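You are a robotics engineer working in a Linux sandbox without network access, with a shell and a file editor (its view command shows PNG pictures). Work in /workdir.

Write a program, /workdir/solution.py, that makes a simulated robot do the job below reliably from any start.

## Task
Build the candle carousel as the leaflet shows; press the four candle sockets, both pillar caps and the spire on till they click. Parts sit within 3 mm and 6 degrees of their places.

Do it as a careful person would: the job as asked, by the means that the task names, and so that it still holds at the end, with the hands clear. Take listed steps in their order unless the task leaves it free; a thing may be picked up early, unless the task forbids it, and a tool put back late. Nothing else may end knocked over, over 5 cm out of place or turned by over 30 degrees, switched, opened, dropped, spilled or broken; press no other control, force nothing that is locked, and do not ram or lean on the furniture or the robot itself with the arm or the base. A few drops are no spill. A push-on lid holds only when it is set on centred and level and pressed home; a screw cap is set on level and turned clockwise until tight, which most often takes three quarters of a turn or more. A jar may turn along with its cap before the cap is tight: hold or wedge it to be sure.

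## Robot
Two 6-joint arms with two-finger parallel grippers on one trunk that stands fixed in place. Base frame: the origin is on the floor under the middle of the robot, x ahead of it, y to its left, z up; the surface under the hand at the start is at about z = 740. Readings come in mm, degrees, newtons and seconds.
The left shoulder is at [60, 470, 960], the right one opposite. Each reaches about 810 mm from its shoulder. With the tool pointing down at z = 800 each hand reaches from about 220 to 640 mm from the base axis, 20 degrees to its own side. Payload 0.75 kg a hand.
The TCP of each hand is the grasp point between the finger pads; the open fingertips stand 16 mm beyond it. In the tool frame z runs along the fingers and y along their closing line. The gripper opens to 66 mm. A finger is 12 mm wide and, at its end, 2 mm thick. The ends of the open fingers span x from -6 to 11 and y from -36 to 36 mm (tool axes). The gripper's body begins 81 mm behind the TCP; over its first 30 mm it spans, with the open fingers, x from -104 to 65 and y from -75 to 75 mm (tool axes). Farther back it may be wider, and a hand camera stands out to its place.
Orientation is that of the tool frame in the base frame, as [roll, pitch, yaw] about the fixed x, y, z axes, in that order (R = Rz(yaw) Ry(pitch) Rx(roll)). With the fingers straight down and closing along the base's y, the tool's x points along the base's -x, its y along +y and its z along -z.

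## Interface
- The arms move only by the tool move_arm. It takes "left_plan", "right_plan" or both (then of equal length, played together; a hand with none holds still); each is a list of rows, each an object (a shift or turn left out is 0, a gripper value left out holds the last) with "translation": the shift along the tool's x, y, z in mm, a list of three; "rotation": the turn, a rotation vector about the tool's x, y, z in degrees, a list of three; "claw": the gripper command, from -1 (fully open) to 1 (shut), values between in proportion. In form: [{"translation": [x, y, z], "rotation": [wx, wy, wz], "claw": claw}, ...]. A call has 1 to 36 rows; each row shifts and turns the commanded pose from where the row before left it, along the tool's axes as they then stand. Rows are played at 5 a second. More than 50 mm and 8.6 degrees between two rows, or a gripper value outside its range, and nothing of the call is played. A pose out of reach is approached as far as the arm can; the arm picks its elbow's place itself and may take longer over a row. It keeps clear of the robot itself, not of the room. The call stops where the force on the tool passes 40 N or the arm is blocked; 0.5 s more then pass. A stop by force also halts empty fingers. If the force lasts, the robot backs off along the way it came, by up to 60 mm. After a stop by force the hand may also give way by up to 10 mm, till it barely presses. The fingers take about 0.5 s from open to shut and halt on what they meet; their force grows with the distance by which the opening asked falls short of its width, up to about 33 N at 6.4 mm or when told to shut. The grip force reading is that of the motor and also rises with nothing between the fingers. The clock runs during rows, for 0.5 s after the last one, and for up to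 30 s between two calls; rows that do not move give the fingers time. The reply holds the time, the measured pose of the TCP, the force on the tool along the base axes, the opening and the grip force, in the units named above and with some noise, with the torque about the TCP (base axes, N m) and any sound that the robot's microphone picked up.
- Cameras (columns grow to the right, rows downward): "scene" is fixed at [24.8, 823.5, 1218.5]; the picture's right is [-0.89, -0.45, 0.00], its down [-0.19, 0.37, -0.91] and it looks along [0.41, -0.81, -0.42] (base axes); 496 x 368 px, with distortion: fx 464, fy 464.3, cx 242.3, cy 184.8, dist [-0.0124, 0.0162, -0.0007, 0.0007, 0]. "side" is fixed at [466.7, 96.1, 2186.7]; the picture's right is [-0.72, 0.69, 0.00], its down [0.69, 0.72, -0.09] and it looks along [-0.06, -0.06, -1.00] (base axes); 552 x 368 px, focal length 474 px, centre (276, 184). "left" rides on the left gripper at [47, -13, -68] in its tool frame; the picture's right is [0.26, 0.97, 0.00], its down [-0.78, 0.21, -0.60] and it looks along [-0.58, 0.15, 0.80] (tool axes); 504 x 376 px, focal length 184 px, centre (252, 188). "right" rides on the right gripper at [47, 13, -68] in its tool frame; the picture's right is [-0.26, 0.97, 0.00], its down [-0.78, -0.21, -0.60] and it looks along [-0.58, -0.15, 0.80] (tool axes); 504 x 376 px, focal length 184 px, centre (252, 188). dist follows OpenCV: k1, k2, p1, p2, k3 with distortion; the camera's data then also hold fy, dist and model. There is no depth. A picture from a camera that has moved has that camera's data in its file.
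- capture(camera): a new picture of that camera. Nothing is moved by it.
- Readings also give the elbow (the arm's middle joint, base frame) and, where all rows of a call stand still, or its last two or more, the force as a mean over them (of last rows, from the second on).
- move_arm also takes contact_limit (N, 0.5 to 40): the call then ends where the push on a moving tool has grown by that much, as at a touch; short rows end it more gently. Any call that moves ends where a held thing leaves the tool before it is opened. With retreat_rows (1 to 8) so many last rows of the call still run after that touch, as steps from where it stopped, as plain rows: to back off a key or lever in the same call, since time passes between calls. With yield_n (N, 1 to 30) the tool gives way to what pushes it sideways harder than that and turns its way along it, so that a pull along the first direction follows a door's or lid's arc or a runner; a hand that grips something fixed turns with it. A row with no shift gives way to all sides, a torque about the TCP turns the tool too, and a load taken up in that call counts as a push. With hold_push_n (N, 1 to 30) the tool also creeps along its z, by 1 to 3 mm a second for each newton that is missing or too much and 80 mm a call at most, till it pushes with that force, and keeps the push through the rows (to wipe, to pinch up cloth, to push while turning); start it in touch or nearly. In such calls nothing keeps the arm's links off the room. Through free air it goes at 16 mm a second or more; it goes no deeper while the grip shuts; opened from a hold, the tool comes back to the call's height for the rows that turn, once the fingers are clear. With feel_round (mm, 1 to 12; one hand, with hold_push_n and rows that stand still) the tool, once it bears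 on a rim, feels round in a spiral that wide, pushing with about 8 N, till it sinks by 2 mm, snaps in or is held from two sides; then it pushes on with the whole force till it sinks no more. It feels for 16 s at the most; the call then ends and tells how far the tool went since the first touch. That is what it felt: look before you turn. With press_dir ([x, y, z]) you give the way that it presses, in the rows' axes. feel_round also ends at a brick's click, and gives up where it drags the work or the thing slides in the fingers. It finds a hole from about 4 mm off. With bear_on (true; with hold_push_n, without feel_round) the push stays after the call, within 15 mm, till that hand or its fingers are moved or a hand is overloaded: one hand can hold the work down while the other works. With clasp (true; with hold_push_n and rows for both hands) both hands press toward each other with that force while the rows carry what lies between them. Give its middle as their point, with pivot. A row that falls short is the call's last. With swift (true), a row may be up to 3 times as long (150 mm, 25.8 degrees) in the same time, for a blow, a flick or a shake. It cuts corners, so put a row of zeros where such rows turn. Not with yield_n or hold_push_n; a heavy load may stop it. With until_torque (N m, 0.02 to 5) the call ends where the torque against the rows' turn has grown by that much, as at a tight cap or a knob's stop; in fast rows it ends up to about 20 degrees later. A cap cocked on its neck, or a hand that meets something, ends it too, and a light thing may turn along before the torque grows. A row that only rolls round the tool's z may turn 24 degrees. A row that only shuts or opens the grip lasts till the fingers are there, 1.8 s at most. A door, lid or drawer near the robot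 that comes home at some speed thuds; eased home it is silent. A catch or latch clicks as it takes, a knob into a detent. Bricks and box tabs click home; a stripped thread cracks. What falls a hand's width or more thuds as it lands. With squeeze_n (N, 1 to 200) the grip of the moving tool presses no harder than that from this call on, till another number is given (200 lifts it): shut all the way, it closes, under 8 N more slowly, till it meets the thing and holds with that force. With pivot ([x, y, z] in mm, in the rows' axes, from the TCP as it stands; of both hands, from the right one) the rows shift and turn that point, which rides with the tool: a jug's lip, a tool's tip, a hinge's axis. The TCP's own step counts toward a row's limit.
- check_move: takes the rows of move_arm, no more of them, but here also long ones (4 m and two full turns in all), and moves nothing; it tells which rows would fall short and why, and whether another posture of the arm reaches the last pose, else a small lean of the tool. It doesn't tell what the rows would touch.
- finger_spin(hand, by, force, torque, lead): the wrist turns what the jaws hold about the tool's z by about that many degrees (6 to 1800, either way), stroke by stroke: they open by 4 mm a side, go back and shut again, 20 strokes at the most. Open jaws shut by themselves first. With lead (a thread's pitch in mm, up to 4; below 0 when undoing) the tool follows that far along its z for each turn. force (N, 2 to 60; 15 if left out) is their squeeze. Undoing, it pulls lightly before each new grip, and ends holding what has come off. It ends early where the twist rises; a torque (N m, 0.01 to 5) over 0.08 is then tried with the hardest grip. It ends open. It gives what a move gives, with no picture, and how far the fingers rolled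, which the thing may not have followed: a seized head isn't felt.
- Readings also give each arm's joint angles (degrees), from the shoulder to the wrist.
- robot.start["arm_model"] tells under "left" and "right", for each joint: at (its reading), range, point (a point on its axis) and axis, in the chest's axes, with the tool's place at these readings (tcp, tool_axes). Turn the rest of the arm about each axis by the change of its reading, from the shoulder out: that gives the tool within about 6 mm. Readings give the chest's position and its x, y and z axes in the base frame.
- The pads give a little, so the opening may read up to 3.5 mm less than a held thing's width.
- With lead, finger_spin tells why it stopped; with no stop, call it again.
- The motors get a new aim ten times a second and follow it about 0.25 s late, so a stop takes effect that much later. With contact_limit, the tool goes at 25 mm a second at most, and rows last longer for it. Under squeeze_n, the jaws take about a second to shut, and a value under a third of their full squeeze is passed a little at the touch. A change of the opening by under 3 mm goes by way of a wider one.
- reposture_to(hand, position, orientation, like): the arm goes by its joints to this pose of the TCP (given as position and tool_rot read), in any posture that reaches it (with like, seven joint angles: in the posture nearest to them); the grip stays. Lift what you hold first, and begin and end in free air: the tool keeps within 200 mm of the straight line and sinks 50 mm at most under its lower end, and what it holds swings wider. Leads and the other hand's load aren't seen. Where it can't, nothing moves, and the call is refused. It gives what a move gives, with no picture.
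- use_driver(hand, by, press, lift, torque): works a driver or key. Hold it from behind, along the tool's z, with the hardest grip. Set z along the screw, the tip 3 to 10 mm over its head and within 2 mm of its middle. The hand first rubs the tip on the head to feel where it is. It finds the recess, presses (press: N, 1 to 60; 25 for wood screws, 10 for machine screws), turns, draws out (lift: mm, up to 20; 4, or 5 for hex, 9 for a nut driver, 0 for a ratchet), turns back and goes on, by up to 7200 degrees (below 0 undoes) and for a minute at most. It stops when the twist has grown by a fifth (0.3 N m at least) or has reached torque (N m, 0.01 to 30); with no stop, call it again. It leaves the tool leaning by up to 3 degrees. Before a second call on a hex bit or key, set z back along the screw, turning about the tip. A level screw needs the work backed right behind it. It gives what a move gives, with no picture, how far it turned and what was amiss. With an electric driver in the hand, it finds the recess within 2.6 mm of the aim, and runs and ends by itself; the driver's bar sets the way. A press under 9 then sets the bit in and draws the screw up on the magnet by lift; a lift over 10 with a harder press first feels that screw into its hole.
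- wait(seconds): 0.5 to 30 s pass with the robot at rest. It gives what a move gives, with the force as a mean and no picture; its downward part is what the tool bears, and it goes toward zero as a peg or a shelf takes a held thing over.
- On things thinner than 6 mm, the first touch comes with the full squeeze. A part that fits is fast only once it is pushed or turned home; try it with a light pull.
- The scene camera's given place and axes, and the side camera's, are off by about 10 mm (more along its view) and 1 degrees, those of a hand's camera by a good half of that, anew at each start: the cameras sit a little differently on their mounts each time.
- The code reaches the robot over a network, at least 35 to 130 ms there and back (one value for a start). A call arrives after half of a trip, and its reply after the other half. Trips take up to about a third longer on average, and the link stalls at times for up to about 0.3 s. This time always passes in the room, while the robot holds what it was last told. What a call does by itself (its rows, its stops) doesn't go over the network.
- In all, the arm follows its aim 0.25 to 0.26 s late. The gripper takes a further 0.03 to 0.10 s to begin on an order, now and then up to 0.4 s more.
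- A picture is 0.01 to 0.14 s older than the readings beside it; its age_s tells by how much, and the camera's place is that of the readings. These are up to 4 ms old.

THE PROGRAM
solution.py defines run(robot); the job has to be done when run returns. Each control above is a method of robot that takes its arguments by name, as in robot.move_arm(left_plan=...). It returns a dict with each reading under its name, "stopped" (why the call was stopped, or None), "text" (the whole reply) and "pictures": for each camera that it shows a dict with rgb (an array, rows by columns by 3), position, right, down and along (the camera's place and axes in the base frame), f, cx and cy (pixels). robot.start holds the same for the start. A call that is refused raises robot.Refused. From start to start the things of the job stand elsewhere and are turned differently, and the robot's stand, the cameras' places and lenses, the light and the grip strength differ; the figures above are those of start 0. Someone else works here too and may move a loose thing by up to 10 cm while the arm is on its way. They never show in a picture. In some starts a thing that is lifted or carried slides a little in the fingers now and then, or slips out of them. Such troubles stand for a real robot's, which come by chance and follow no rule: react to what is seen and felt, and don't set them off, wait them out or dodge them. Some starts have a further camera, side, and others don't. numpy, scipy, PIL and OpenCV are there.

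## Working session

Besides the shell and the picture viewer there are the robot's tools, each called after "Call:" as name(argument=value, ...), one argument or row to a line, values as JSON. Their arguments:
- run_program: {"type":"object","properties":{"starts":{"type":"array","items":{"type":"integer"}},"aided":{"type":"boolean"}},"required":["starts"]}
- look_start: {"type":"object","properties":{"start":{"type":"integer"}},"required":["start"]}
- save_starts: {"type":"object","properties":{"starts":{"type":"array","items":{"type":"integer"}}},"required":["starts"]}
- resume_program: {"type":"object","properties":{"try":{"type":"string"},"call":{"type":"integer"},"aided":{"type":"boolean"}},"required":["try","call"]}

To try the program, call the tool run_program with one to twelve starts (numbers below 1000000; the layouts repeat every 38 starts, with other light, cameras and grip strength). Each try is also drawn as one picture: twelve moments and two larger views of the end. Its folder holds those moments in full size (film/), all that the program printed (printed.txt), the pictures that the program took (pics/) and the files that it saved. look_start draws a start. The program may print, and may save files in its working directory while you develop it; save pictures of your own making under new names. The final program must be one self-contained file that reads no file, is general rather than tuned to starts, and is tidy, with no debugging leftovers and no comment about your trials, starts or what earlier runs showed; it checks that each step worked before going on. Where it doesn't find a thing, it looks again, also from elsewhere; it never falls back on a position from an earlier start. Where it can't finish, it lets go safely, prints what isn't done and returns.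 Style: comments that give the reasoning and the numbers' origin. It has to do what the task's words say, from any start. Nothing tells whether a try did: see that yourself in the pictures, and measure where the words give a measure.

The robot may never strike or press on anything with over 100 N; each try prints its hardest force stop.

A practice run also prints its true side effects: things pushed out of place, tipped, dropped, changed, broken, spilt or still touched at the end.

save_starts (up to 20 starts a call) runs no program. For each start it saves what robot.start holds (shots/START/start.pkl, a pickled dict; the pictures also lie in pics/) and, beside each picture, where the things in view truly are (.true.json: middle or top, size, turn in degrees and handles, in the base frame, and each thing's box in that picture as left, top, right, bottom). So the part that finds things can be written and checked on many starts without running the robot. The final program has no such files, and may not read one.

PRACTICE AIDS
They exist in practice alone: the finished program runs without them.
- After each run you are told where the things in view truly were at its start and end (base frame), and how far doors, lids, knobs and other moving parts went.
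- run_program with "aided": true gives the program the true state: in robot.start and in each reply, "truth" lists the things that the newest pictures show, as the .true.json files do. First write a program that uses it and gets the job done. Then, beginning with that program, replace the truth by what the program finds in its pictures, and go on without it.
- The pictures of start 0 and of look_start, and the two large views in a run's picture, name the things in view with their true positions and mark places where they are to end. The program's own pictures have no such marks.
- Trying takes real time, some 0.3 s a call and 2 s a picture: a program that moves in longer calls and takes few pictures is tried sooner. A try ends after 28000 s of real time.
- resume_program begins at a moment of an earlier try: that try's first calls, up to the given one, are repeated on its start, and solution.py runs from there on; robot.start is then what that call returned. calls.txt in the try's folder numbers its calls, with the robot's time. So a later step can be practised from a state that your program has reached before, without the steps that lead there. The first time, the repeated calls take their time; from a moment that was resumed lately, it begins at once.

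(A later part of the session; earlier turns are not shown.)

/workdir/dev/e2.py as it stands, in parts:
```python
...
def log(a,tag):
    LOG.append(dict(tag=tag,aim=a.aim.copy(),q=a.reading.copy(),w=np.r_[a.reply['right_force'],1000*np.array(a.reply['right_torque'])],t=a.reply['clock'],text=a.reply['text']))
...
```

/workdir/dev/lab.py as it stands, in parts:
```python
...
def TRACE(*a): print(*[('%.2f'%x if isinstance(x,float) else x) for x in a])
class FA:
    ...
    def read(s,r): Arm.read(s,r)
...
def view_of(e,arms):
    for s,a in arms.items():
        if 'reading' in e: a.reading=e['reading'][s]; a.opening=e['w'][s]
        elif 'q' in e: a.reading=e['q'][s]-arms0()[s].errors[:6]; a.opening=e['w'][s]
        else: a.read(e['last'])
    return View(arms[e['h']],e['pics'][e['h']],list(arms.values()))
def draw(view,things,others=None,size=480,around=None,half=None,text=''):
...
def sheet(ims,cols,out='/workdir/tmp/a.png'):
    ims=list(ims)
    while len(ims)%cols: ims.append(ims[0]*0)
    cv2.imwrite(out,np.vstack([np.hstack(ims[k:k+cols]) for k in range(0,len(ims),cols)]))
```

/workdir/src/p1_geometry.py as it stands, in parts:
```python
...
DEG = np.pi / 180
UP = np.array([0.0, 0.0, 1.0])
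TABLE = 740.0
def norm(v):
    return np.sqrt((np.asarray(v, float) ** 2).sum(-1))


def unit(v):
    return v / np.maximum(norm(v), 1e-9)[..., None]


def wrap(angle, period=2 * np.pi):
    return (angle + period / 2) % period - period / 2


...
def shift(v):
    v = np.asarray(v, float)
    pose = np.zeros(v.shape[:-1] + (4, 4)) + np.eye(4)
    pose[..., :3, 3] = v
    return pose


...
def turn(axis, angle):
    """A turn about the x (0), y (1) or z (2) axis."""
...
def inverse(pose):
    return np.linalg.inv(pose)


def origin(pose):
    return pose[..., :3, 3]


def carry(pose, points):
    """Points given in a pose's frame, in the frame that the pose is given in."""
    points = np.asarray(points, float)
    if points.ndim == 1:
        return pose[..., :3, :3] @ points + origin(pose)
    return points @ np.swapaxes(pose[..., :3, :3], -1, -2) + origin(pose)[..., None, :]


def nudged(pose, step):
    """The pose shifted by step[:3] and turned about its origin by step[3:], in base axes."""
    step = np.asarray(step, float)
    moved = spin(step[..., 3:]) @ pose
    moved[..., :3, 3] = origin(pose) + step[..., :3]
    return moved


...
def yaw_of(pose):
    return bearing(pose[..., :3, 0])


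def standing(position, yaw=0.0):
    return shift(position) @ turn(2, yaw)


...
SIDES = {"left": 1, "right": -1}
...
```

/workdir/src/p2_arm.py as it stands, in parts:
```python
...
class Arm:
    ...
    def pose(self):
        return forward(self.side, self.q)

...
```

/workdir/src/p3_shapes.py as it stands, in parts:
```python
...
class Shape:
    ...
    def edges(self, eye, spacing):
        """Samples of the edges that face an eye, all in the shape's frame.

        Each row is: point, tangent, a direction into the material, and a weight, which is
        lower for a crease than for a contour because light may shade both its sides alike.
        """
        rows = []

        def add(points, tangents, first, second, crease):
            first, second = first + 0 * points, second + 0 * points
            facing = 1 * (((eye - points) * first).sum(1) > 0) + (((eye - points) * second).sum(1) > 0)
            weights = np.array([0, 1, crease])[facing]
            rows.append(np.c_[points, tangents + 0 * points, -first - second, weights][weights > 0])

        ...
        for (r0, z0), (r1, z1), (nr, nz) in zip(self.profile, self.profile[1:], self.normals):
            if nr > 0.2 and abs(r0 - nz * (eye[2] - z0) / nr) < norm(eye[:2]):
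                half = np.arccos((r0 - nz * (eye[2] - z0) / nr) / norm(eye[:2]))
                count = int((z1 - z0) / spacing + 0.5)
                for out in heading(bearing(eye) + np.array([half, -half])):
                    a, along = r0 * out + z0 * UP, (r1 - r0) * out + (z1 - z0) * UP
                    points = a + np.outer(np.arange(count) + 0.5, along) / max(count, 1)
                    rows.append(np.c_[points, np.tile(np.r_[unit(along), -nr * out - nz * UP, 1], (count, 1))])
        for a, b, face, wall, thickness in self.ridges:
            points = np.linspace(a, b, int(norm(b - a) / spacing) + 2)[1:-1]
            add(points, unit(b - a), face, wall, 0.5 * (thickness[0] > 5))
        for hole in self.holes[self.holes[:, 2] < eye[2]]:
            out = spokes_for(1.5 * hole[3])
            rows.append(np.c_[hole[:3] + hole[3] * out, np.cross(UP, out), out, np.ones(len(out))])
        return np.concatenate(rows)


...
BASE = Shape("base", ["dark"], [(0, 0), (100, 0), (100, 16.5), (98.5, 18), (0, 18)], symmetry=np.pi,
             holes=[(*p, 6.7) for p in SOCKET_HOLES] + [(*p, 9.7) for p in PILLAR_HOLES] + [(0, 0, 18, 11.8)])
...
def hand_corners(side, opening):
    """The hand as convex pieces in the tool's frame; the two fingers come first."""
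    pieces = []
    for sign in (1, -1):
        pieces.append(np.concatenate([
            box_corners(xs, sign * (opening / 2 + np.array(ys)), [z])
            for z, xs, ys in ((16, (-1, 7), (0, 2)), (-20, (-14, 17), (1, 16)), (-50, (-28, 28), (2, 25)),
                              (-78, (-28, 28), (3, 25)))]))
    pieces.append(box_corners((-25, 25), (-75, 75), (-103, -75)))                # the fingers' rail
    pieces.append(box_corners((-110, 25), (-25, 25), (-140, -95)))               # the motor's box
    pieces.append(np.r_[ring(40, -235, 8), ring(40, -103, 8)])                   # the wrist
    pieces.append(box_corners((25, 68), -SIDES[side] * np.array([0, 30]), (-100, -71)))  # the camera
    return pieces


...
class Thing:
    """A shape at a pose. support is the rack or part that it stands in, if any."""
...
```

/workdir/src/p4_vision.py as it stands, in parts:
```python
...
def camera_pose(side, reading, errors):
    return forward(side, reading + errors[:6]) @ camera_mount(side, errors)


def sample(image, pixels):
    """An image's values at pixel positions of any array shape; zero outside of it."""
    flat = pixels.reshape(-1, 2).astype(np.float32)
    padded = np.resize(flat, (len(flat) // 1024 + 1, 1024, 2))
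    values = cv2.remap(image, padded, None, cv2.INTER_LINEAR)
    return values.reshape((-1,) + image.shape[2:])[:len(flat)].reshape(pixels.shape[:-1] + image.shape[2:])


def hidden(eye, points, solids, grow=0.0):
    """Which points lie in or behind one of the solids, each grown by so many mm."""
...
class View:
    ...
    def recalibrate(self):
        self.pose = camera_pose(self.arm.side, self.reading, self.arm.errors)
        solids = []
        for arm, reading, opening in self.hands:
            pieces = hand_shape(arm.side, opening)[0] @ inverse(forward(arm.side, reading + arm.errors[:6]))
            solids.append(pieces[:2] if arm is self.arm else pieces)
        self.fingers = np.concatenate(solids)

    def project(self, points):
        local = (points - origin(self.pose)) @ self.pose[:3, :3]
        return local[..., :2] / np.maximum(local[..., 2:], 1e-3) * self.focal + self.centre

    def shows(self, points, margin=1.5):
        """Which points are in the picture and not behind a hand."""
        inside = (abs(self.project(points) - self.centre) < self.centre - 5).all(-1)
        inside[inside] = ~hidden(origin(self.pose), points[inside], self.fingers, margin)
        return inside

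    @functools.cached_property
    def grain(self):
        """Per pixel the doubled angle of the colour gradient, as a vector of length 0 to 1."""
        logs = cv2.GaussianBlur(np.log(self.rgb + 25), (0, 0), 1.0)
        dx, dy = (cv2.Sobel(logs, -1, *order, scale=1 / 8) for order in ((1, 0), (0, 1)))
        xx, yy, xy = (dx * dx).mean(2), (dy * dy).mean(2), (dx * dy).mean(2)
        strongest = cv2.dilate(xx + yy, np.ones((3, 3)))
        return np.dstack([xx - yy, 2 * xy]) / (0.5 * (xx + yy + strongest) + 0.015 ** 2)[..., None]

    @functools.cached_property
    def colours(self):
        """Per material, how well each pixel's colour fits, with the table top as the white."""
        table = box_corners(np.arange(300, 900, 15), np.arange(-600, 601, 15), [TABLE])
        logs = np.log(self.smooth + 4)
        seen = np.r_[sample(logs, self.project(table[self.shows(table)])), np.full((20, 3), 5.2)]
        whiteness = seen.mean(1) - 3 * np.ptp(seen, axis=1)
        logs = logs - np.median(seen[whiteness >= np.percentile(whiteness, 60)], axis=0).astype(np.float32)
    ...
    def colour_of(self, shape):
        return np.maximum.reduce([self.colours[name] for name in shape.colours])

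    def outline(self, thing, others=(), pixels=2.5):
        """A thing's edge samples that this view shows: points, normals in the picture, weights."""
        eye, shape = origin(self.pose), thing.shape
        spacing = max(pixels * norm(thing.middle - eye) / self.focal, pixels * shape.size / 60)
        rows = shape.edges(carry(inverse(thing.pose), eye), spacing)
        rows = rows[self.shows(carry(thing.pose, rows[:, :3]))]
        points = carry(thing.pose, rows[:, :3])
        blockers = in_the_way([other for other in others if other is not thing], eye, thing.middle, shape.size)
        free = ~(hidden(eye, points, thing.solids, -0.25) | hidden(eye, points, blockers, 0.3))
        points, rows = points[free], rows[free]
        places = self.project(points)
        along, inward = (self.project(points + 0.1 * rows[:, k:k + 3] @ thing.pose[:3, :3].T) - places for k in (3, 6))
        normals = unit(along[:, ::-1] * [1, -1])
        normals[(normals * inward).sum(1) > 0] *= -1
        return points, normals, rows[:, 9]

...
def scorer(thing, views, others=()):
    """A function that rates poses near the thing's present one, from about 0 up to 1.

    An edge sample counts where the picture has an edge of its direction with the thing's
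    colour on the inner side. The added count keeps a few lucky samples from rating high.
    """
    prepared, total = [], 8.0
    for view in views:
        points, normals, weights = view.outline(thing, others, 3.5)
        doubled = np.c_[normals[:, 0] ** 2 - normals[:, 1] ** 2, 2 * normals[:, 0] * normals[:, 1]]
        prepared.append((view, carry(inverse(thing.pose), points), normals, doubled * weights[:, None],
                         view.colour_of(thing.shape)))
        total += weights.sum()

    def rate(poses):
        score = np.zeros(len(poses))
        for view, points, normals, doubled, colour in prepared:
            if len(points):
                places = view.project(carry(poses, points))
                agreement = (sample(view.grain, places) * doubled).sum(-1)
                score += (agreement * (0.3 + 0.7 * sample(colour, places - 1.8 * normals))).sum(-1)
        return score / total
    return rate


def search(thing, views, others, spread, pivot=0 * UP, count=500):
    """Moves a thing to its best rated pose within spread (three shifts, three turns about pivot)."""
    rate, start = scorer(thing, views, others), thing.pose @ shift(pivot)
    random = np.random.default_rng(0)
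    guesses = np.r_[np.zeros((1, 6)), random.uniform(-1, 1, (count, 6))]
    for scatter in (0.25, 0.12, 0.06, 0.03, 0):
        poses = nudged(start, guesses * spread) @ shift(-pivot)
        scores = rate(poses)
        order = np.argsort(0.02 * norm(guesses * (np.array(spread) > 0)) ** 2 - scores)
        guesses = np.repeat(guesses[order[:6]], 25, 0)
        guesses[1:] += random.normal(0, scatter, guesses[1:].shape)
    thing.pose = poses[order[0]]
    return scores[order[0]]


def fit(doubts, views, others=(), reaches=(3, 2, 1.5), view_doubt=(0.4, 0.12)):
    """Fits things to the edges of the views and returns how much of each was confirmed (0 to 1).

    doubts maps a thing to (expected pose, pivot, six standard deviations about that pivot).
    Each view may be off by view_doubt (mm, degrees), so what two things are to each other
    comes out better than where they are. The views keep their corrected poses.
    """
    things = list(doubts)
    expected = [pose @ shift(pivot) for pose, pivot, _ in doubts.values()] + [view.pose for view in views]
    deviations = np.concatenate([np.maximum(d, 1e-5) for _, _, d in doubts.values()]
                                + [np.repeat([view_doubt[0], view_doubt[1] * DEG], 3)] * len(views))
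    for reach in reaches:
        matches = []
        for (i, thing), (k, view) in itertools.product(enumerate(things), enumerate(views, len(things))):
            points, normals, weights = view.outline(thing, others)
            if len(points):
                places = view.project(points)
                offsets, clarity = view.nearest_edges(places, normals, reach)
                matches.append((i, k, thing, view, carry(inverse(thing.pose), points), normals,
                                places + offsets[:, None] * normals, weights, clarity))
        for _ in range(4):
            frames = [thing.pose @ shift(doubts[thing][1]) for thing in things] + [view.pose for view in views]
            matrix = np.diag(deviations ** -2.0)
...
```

View /workdir/tmp/a.png

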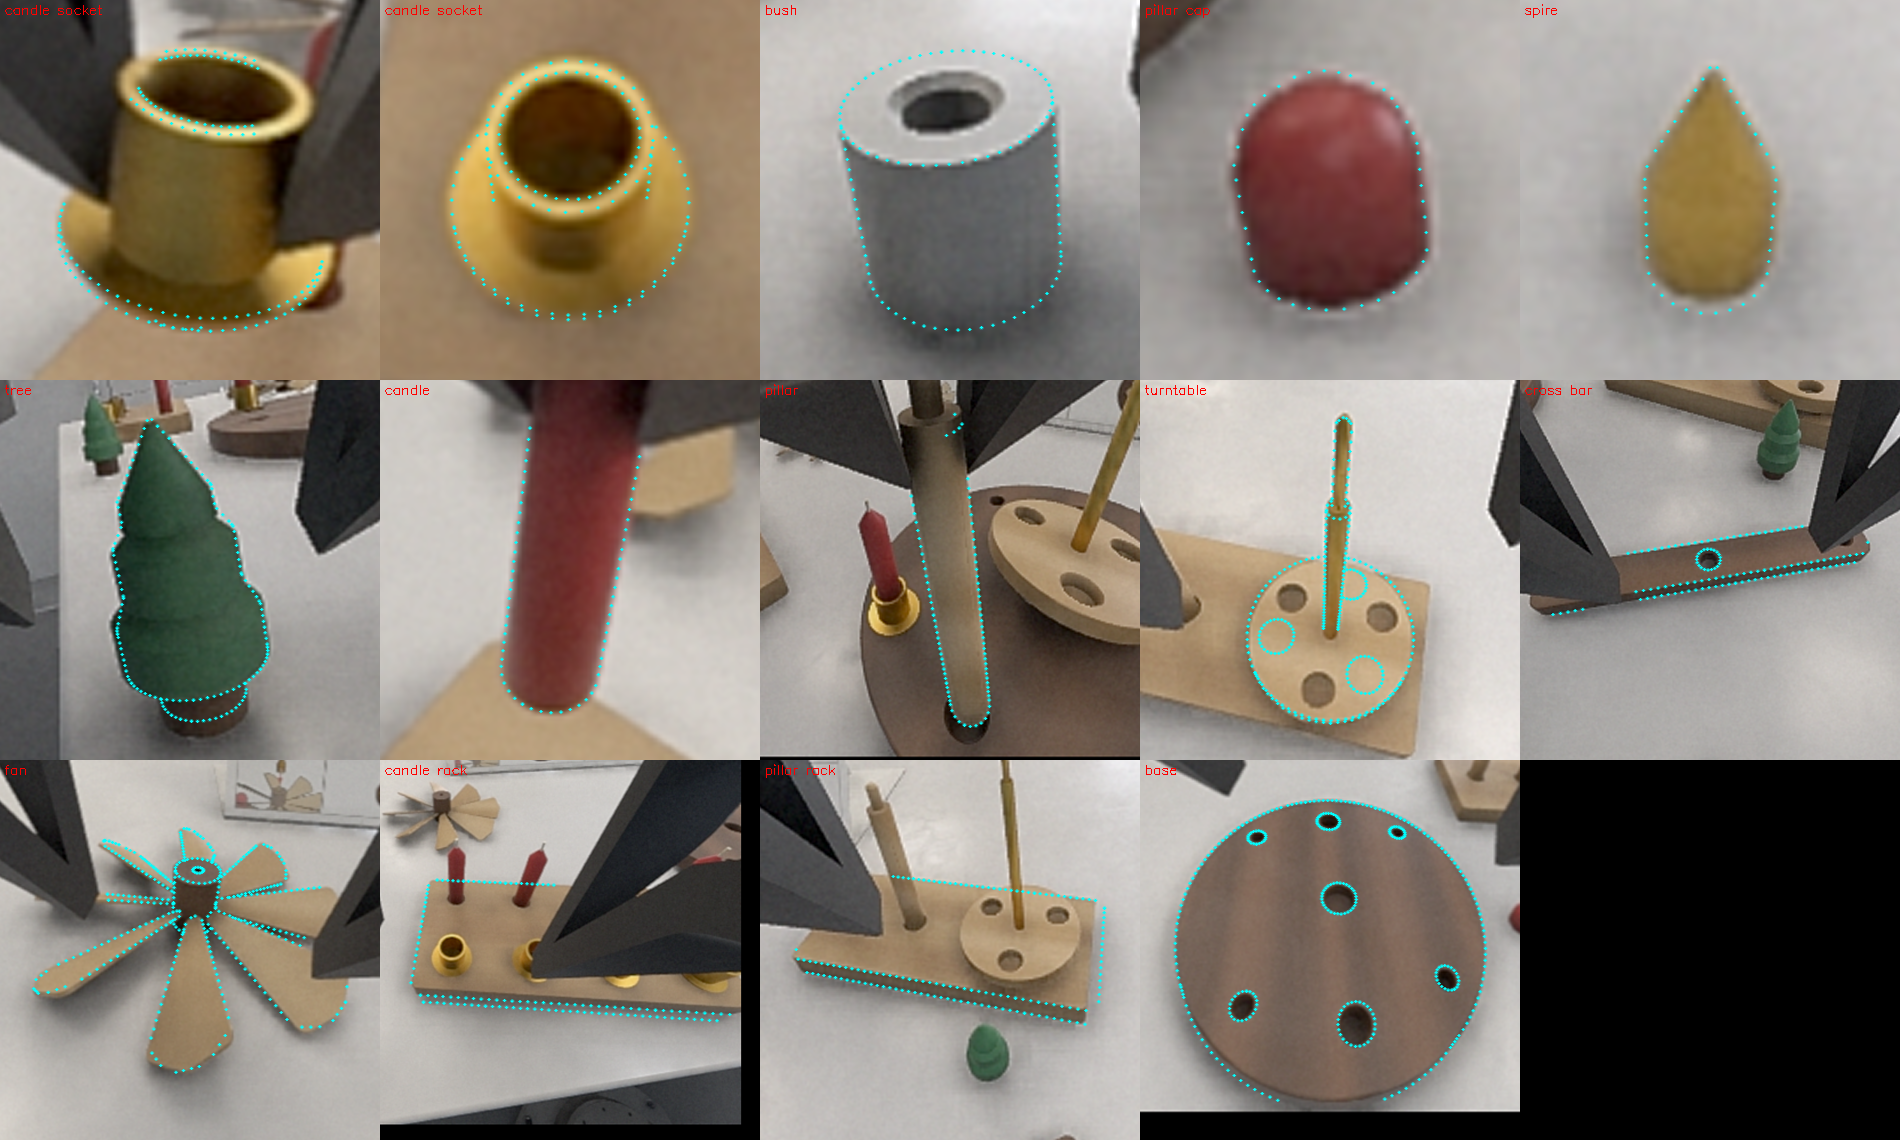

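```bash
cd /workdir && python3 - <<'E'
import re
def sub(f,a,b):
    s=open(f).read(); assert s.count(a)==1,(f,a,s.count(a)); open(f,'w').write(s.replace(a,b))
f='src/p3_shapes.py'
sub(f,'''        Each row is: point, tangent, a direction into the material, and a weight, which is
        lower for a crease than for a contour because light may shade both its sides alike.
''','''        Each row is: point, tangent, a direction into the material, a weight (lower for a
        crease, whose two sides may be shaded alike), and whether a twist of the shape moves it.
''')
sub(f,'''        for a, b, face, wall, thickness in self.ridges:''','''        turned = sum(map(len, rows))
        for a, b, face, wall, thickness in self.ridges:''')
sub(f,'''        return np.concatenate(rows)
''','''        rows = np.concatenate(rows)
        return np.c_[rows, np.arange(len(rows)) >= turned]
''')
sub(f,'''(1, 16)), (-50, (-28, 28), (2, 25)),
                              (-78, (-28, 28), (3, 25)))''','''(3, 16)), (-50, (-28, 28), (5.5, 25)),
                              (-78, (-28, 28), (8, 25)))''')
f='src/p4_vision.py'
sub(f,'''        free = ~(hidden(eye, points, thing.solids, -0.25) | hidden(eye, points, blockers, 0.3))''','''        # Solids have no bores; the last 3 mm of a ray are spared for edges just inside one.
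        free = ~(hidden(eye, points + 3 * unit(eye - points), thing.solids, -0.15)
                 | hidden(eye, points, blockers, 0.3))''')
sub(f,'return points, normals, rows[:, 9]','return points, normals, rows[:, 9], rows[:, 10] > 0')
sub(f,'''"""A thing's edge samples that this view shows: points, normals in the picture, weights."""''','''"""The edge samples that this view shows of a thing, with their normals in the picture."""''')
sub(f,'points, normals, weights = view.outline(thing, others, 3.5)','points, normals, weights, twisting = view.outline(thing, others, 3.5)')
sub(f,'points, normals, weights = view.outline(thing, others)','points, normals, weights, _ = view.outline(thing, others)')
sub(f,'''                         view.colour_of(thing.shape)))''','''                         twisting[:, None], view.colour_of(thing.shape)))''')
sub(f,'def rate(poses):','def rate(poses, twists):')
sub(f,'doubled, colour in prepared','doubled, twisting, colour in prepared')
sub(f,'places = view.project(carry(poses, points))','places = view.project(np.where(twisting, carry(poses @ turn(2, twists), points), carry(poses, points)))')
s=open(f).read(); a=s.index('def search('); b=s.index('def fit(')
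s=s[:a]+'''def search(thing, views, others, spread, twist=0.0, pivot=0 * UP, count=500):
    """Moves a thing to its best rated pose and returns the rating.

    It may go by spread (three shifts, three turns about pivot) and twist about its own axis.
    """
    rate, start = scorer(thing, views, others), thing.pose @ shift(pivot)
    spread = np.r_[spread, twist]
    random = np.random.default_rng(0)
    guesses = np.r_[np.zeros((1, 7)), random.uniform(-1, 1, (count, 7))]
    for scatter in (0.2, 0.1, 0.05, 0.025, 0):
        steps = guesses * spread
        poses = nudged(start, steps[:, :6]) @ shift(-pivot)
        scores = rate(poses, steps[:, 6])
        order = np.argsort(0.01 * norm(guesses[:, :6] * (spread[:6] > 0)) ** 2 - scores)
        guesses = np.repeat(guesses[order[:6]], 25, 0)
        guesses[1:] += random.normal(0, scatter, guesses[1:].shape)
    thing.pose = poses[order[0]] @ turn(2, steps[order[0], 6])
    return scores[order[0]]


'''+s[b:]
open(f,'w').write(s)
E
cat > dev/ed.py <<'E'
def sub(f,a,b):
    f=[g for g in __import__('glob').glob('/workdir/src/*.py')+__import__('glob').glob('/workdir/dev/*.py') if f in g.split('/')[-1]][0]
    s=open(f).read(); assert s.count(a)==1,(f,a,s.count(a)); open(f,'w').write(s.replace(a,b))
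def between(f,a,b,new):
    f=[g for g in __import__('glob').glob('/workdir/src/*.py') if f in g.split('/')[-1]][0]
    s=open(f).read(); assert s.count(a)==1,(f,a,s.count(a)); i=s.index(a); j=s.index(b,i+len(a)) if b else len(s); open(f,'w').write(s[:i]+new+s[j:])
E
cat > src/p5_calibration.py <<'E'
# ---------------------------------------------------------------------------
# Calibration. The base, seen from many postures, is the gauge from which each
# arm's joint offsets and camera mount are worked out anew at every start.
# ---------------------------------------------------------------------------
CELL = 4.0
GRID = np.stack(np.meshgrid(np.arange(180, 840, CELL), np.arange(-660, 661, CELL), [TABLE], indexing="ij"), -1)[:, :, 0]
# Typical sizes of the twelve errors of an arm.
ERROR_SIZES = np.r_[np.array([1.2, 0.6, 0.6, 2.5, 2.5, 1.5]) * DEG, [5.0] * 3, [0.4 * DEG] * 3]


def from_above(views, colour, height):
    """A map over GRID of how much of a colour the views agree on at a height over the table.

    Also returns how many views show each cell.
    """
    total, count = np.zeros(GRID.shape[:2]), np.zeros(GRID.shape[:2])
    for view in views:
        total += view.coverage * sample(view.colours[colour], view.project(GRID + height * UP))
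        count += view.coverage
    return total / np.maximum(count, 1), count


def disc_kernel(radius, surround):
    """Averages over a disc, less the average over a ring around it."""
    steps = np.arange(-int(surround / CELL), int(surround / CELL) + 1) * CELL
    distance = np.hypot(steps, steps[:, None])
    inner, outer = distance <= radius, (distance > radius) & (distance <= surround)
    return inner / inner.sum() - outer / outer.sum()


def spot_base(views, near=None):
    """Where the views show a dark disc of the base's size, and how clearly (0 to 1)."""
    dark, count = from_above(views, "dark", 10)
    match = cv2.filter2D((dark - 0.4) * (count > 0), -1, disc_kernel(100, 135))
    if near is not None:
        match[norm(GRID - near) > 130] = -1
    return GRID.reshape(-1, 3)[match.argmax()], match.max()


class Calibration:
    def __init__(self, arms, base):
        self.arms, self.base = arms, base
        self.sightings = []  # (view, index into places, base's pose in the camera, weight matrix)
        self.places = []     # x, y and yaw of each place in which the base has stood
        self.base_moved()

    def base_moved(self):
        self.places.append(np.r_[origin(self.base.pose)[:2], yaw_of(self.base.pose)])

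    def count(self, arm):
        return sum(view.arm is arm for view, *_ in self.sightings)

    def add(self, view, others=()):
        """Measures the base in one view on its own and, if that is sound, solves again."""
        view.recalibrate()
        others = [other for other in others if other is not self.base]
        seen = Thing(BASE, standing(spot_base([view], origin(self.base.pose))[0], yaw_of(self.base.pose)))
        loose = {seen: (seen.pose, 18 * UP, [30, 30, 30, 0.1, 0.1, 10])}
        fit(loose, [view], others, (12, 8, 5, 3), (0.1, 0.03))
        search(seen, [view], others, np.zeros(6), BASE.symmetry / 2)
        (confirmed,), matrix = fit(loose, [view], others, (5, 3, 2, 1.5), (0.1, 0.03))
        covariance = inverse(matrix)[:6, :6]
        TRACE("sighting", view.arm.side, confirmed, np.sqrt(np.diag(covariance)) * [1, 1, 1, 57, 57, 57])
        # The yaw is known to half a degree only where several holes are in view.
        if confirmed < 0.6 or covariance[5, 5] > (0.5 * DEG) ** 2:
            return False
        self.sightings.append((view, len(self.places) - 1, inverse(view.pose) @ seen.pose,
                               np.linalg.cholesky(inverse(covariance)).T))
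        self.solve()
        return True

    def misses(self, unknowns):
        errors, places = unknowns[:24].reshape(2, 12) * ERROR_SIZES, unknowns[24:].reshape(-1, 3)
        rows = []
        for view, index, relative, weight in self.sightings:
            seen = camera_pose(view.arm.side, view.reading, errors[self.arms.index(view.arm)]) @ relative
            x, y, yaw = places[index]
            rows.append(weight @ np.r_[carry(seen, 18 * UP) - [x, y, TABLE + 18], -seen[1, 2], seen[0, 2],
                                       wrap(yaw_of(seen) - yaw, BASE.symmetry)])
        return np.array(rows)

    def solve(self):
        """Gauss-Newton steps in which a sighting that disagrees with the rest loses its weight."""
        yaws = np.array([yaw_of(camera_pose(view.arm.side, view.reading, view.arm.errors) @ relative)
                         for view, index, relative, _ in self.sightings if index == len(self.places) - 1])
        self.places[-1][2] = min(yaws, key=lambda yaw: abs(wrap(yaws - yaw, BASE.symmetry)).sum())
        unknowns = np.concatenate([arm.errors / ERROR_SIZES for arm in self.arms] + self.places)
        prior = (np.arange(len(unknowns)) < 24).astype(float)
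        for tolerance in (100, 25, 8, 5):
            misses = self.misses(unknowns)
            slopes = np.array([(self.misses(unknowns + step) - misses).ravel() / 1e-4
                               for step in 1e-4 * np.eye(len(unknowns))])
            trusted = slopes * np.repeat(1 / (1 + (norm(misses) / tolerance) ** 2), 6)
            unknowns -= np.linalg.solve(trusted @ slopes.T + np.diag(prior + 1e-6),
                                        trusted @ misses.ravel() + prior * unknowns)
        for arm, errors in zip(self.arms, unknowns[:24].reshape(2, 12)):
            arm.errors = errors * ERROR_SIZES
        self.places = list(unknowns[24:].reshape(-1, 3))
        self.base.pose = standing(np.r_[self.places[-1][:2], TABLE], self.places[-1][2])
        self.residuals = norm(self.misses(unknowns))


E
python3 - <<'E'
import sys; sys.path.insert(0,'/workdir/dev')
from ed import *
sub('p4','''        self.fingers = np.concatenate(solids)
''','''        self.fingers = np.concatenate(solids)
        vars(self).pop("coverage", None)
''')
sub('p4','''    @functools.cached_property
    def grain(self):''','''    @functools.cached_property
    def coverage(self):
        """Which cells of the table's grid this view shows."""
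        coarse = GRID[::2, ::2] + 15 * UP
        shown = self.shows(coarse.reshape(-1, 3), 3).reshape(coarse.shape[:2])
        return shown.repeat(2, 0).repeat(2, 1)[:GRID.shape[0], :GRID.shape[1]]

    @functools.cached_property
    def grain(self):''')
E
cat > tmp/cal.py <<'E'
import sys; sys.path.insert(0,'dev')
import lab
from lab import *
lab.TRACE=lambda *a:None
lab.EDGE_GAMMA=float(sys.argv[1])
for run in ('006_start0','008_start4','008_start15','008_start18','008_start20','008_start23'):
    L=pickle.load(open(f'runs/{run}/log.pkl','rb')); A={s:FA(s) for s in SIDES}
    E={h:[e for e in L if e['kind']=='cap' and e['tag']=='cal' and e['h']==h][:26] for h in SIDES}
    t=[t for t in E['left'][0]['truth'] if t['name']=='carousel base'][0]
    base=Thing(BASE,standing([t['centre'][0]+20,t['centre'][1]-20,740])); C=Calibration(list(A.values()),base)
    t0=time.time(); ok=[C.add(view_of(e,A)) for h in SIDES for e in E[h][:10]]; t1=time.time()-t0
    e10={s:a.errors.copy() for s,a in A.items()}; p10=C.places[0].copy()
    sv=C.solve; C.solve=lambda:None
    ok+=[C.add(view_of(e,A)) for h in SIDES for e in E[h][10:]]
    pe=np.array([carry(camera_pose(v.arm.side,v.reading,v.arm.errors)@r,18*UP)-[*p10[:2],758] for v,_,r,_ in C.sightings[sum(ok[:20]):]])
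    sv()
    print(run,sum(ok),len(ok),'t%.1f'%t1,'truth',t['centre'][:2],t['yaw'],p10*[1,1,57.3],C.places[0]*[1,1,57.3],'pred rms',np.sqrt((pe**2).mean(0)),'res',np.percentile(C.residuals,[50,90,100]))
    for s,a in A.items(): print('   ',a.errors/ERROR_SIZES*np.r_[1.2,.6,.6,2.5,2.5,1.5,5,5,5,.4,.4,.4],(a.errors-e10[s])[6:9])
    if run=='006_start0': pickle.dump({s:a.errors for s,a in A.items()},open('tmp/cal0.pkl','wb'))
E
(timeout 500 python3 tmp/cal.py 2.0 > tmp/o2.txt &) ; timeout 500 python3 tmp/cal.py 1.0; sleep 5; grep start tmp/o2.txt
```

```text
006_start0 50 52 t5.7 truth [442.0, 23.0] 178.0 [442.    19.19  -2.54] [443.77  20.44  -2.25] pred rms [1.09 0.73 0.6 ] res [ 6.19  9.99 16.8 ]
    [-0.58  0.12  0.06  0.5  -1.52  0.55 -2.63 -0.44  2.29 -0.32 -0.57  0.05] [ 1.32 -0.85 -0.19]
    [-0.07 -0.37  0.87 -0.56 -0.88  1.26  0.83  1.5   3.64 -0.51 -0.53  0.08] [-1.57 -1.08  2.12]
008_start4 43 52 t5.0 truth [393.0, 28.0] -89.0 [390.24  30.43   0.83] [390.89  29.89   0.89] pred rms [0.59 0.51 0.41] res [ 4.51  7.15 11.95]
    [-1.24  0.45 -0.19  3.73  0.23  0.18  0.8  -2.39 -0.26  0.25 -0.13  0.02] [-0.68  0.44 -0.88]
    [-1.3  -0.12  0.23  3.31  0.86 -0.53 -2.42  6.18 -0.11 -0.65 -0.77 -0.07] [ 1.14 -0.41 -0.25]
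008_start15 44 52 t4.1 truth [446.0, 80.0] -98.0 [445.61  84.82  -6.75] [445.44  84.64  -6.88] pred rms [0.63 0.74 0.5 ] res [ 4.95  7.96 10.13]
    [ 1.86 -0.22  0.38 -2.55  1.87  0.31  1.06 -0.11 -0.21  0.2  -0.4   0.02] [-0.36  1.26 -1.55]
    [-0.17 -0.16  0.4   2.21 -1.84  0.68  3.09  1.23 -8.84 -0.28 -0.43  0.05] [ 0.67 -0.01  0.17]
008_start18 38 52 t3.2 truth [455.0, 124.0] -89.0 [454.8  124.55   1.  ] [455.75 124.35   1.22] pred rms [0.44 0.44 0.37] res [3.25 5.94 7.17]
    [ 0.67 -0.06 -0.03 -1.5   0.14 -0.49 -9.08  4.02  7.59  0.01 -0.57 -0.04] [-0.29 -0.14  0.09]
    [-0.36 -0.43  0.75  0.76 -0.94 -0.91 10.17 -3.45  1.6  -0.04 -0.75 -0.03] [ 0.07 -0.41 -1.11]
008_start20 48 52 t4.9 truth [434.0, 87.0] -17.0 [433.32  80.86 -17.6 ] [435.4   81.94 -17.52] pred rms [1.16 0.81 0.76] res [ 7.73 11.98 16.17]
    [-0.92 -0.2   0.39  0.58 -2.32 -0.24  4.41 -1.18 -5.29 -0.27 -0.19 -0.02] [ 0.57  0.63 -0.28]
    [-1.18 -0.53  0.36  0.97  2.34  2.09  5.27  1.48  3.67 -0.12 -0.32  0.15] [-1.14 -0.95 -0.89]
008_start23 40 52 t3.9 truth [508.0, 33.0] -97.0 [509.25  38.19  -7.05] [509.95  38.47  -6.77] pred rms [0.46 0.77 0.67] res [ 5.76  7.96 10.8 ]
    [ 0.46 -0.02  0.17  0.55  0.36  0.17 -1.63 -3.92  6.08 -0.14 -0.85  0.04] [-0.3  -0.49  0.25]
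    [ 0.84  0.08  0.12 -0.73 -2.34  2.11  5.56 -2.81 -3.41  0.5  -0.47  0.17] [-0.57  0.7   0.84]
006_start0 51 52 t5.0 truth [442.0, 23.0] 178.0 [441.81  19.56  -2.47] [444.02  20.55  -2.33] pred rms [1.4  0.94 0.61] res [ 5.27  8.12 63.65]
008_start4 45 52 t4.6 truth [393.0, 28.0] -89.0 [390.36  30.44   0.95] [390.85  29.92   0.93] pred rms [0.52 0.51 0.34] res [ 3.58  6.04 12.83]
008_start15 44 52 t4.0 truth [446.0, 80.0] -98.0 [445.39  85.09  -6.76] [445.32  84.63  -6.85] pred rms [0.62 0.66 0.47] res [ 4.37  7.24 10.29]
008_start18 37 52 t3.9 truth [455.0, 124.0] -89.0 [455.64 124.71   1.1 ] [455.85 124.13   1.23] pred rms [0.6  0.41 0.29] res [2.88 6.02 7.21]
008_start20 48 52 t4.8 truth [434.0, 87.0] -17.0 [432.57  81.29 -17.67] [435.01  81.87 -17.55] pred rms [1.05 0.84 0.6 ] res [ 5.68 10.14 12.52]
008_start23 46 52 t4.8 truth [508.0, 33.0] -97.0 [509.08  38.78  -6.73] [509.7   38.91  -6.67] pred rms [0.47 0.61 0.45] res [4.49 6.78 8.75]
```

```bash
cd /workdir && cat > tmp/cal2.py <<'E'
import sys; sys.path.insert(0,'dev')
import lab
from lab import *
lab.TRACE=lambda *a:None
ims=[]
for run in ('006_start0','008_start4','008_start15','008_start20'):
    L=pickle.load(open(f'runs/{run}/log.pkl','rb')); A={s:FA(s) for s in SIDES}
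    E=[e for e in L if e['kind']=='cap' and e['tag']=='cal' and e['h']=='left']
    E.sort(key=lambda e:e['pics']['left']['position'][2])
    t=[t for t in E[0]['truth'] if t['name']=='carousel base'][0]
    base=Thing(BASE,standing([t['centre'][0]+20,t['centre'][1]-20,740])); C=Calibration(list(A.values()),base); C.solve=lambda:None
    for e in E:
        if C.add(view_of(e,A)): break
    v,_,r,_=C.sightings[0]; b=Thing(BASE,v.pose@r)
    d=unit((origin(v.pose)-origin(b.pose))*[1,1,0])
    ims+=[draw(v,[b],size=400),draw(v,[b],size=400,around=b.middle+100*d,half=22),draw(v,[b],size=400,around=b.middle+9*UP,half=22),draw(v,[b],size=400,around=min(carry(b.pose,SOCKET_HOLES),key=lambda p:norm(p-origin(v.pose))),half=16)]
sheet(ims,4)
E
python3 tmp/cal2.py
```

```text
(no output)
```

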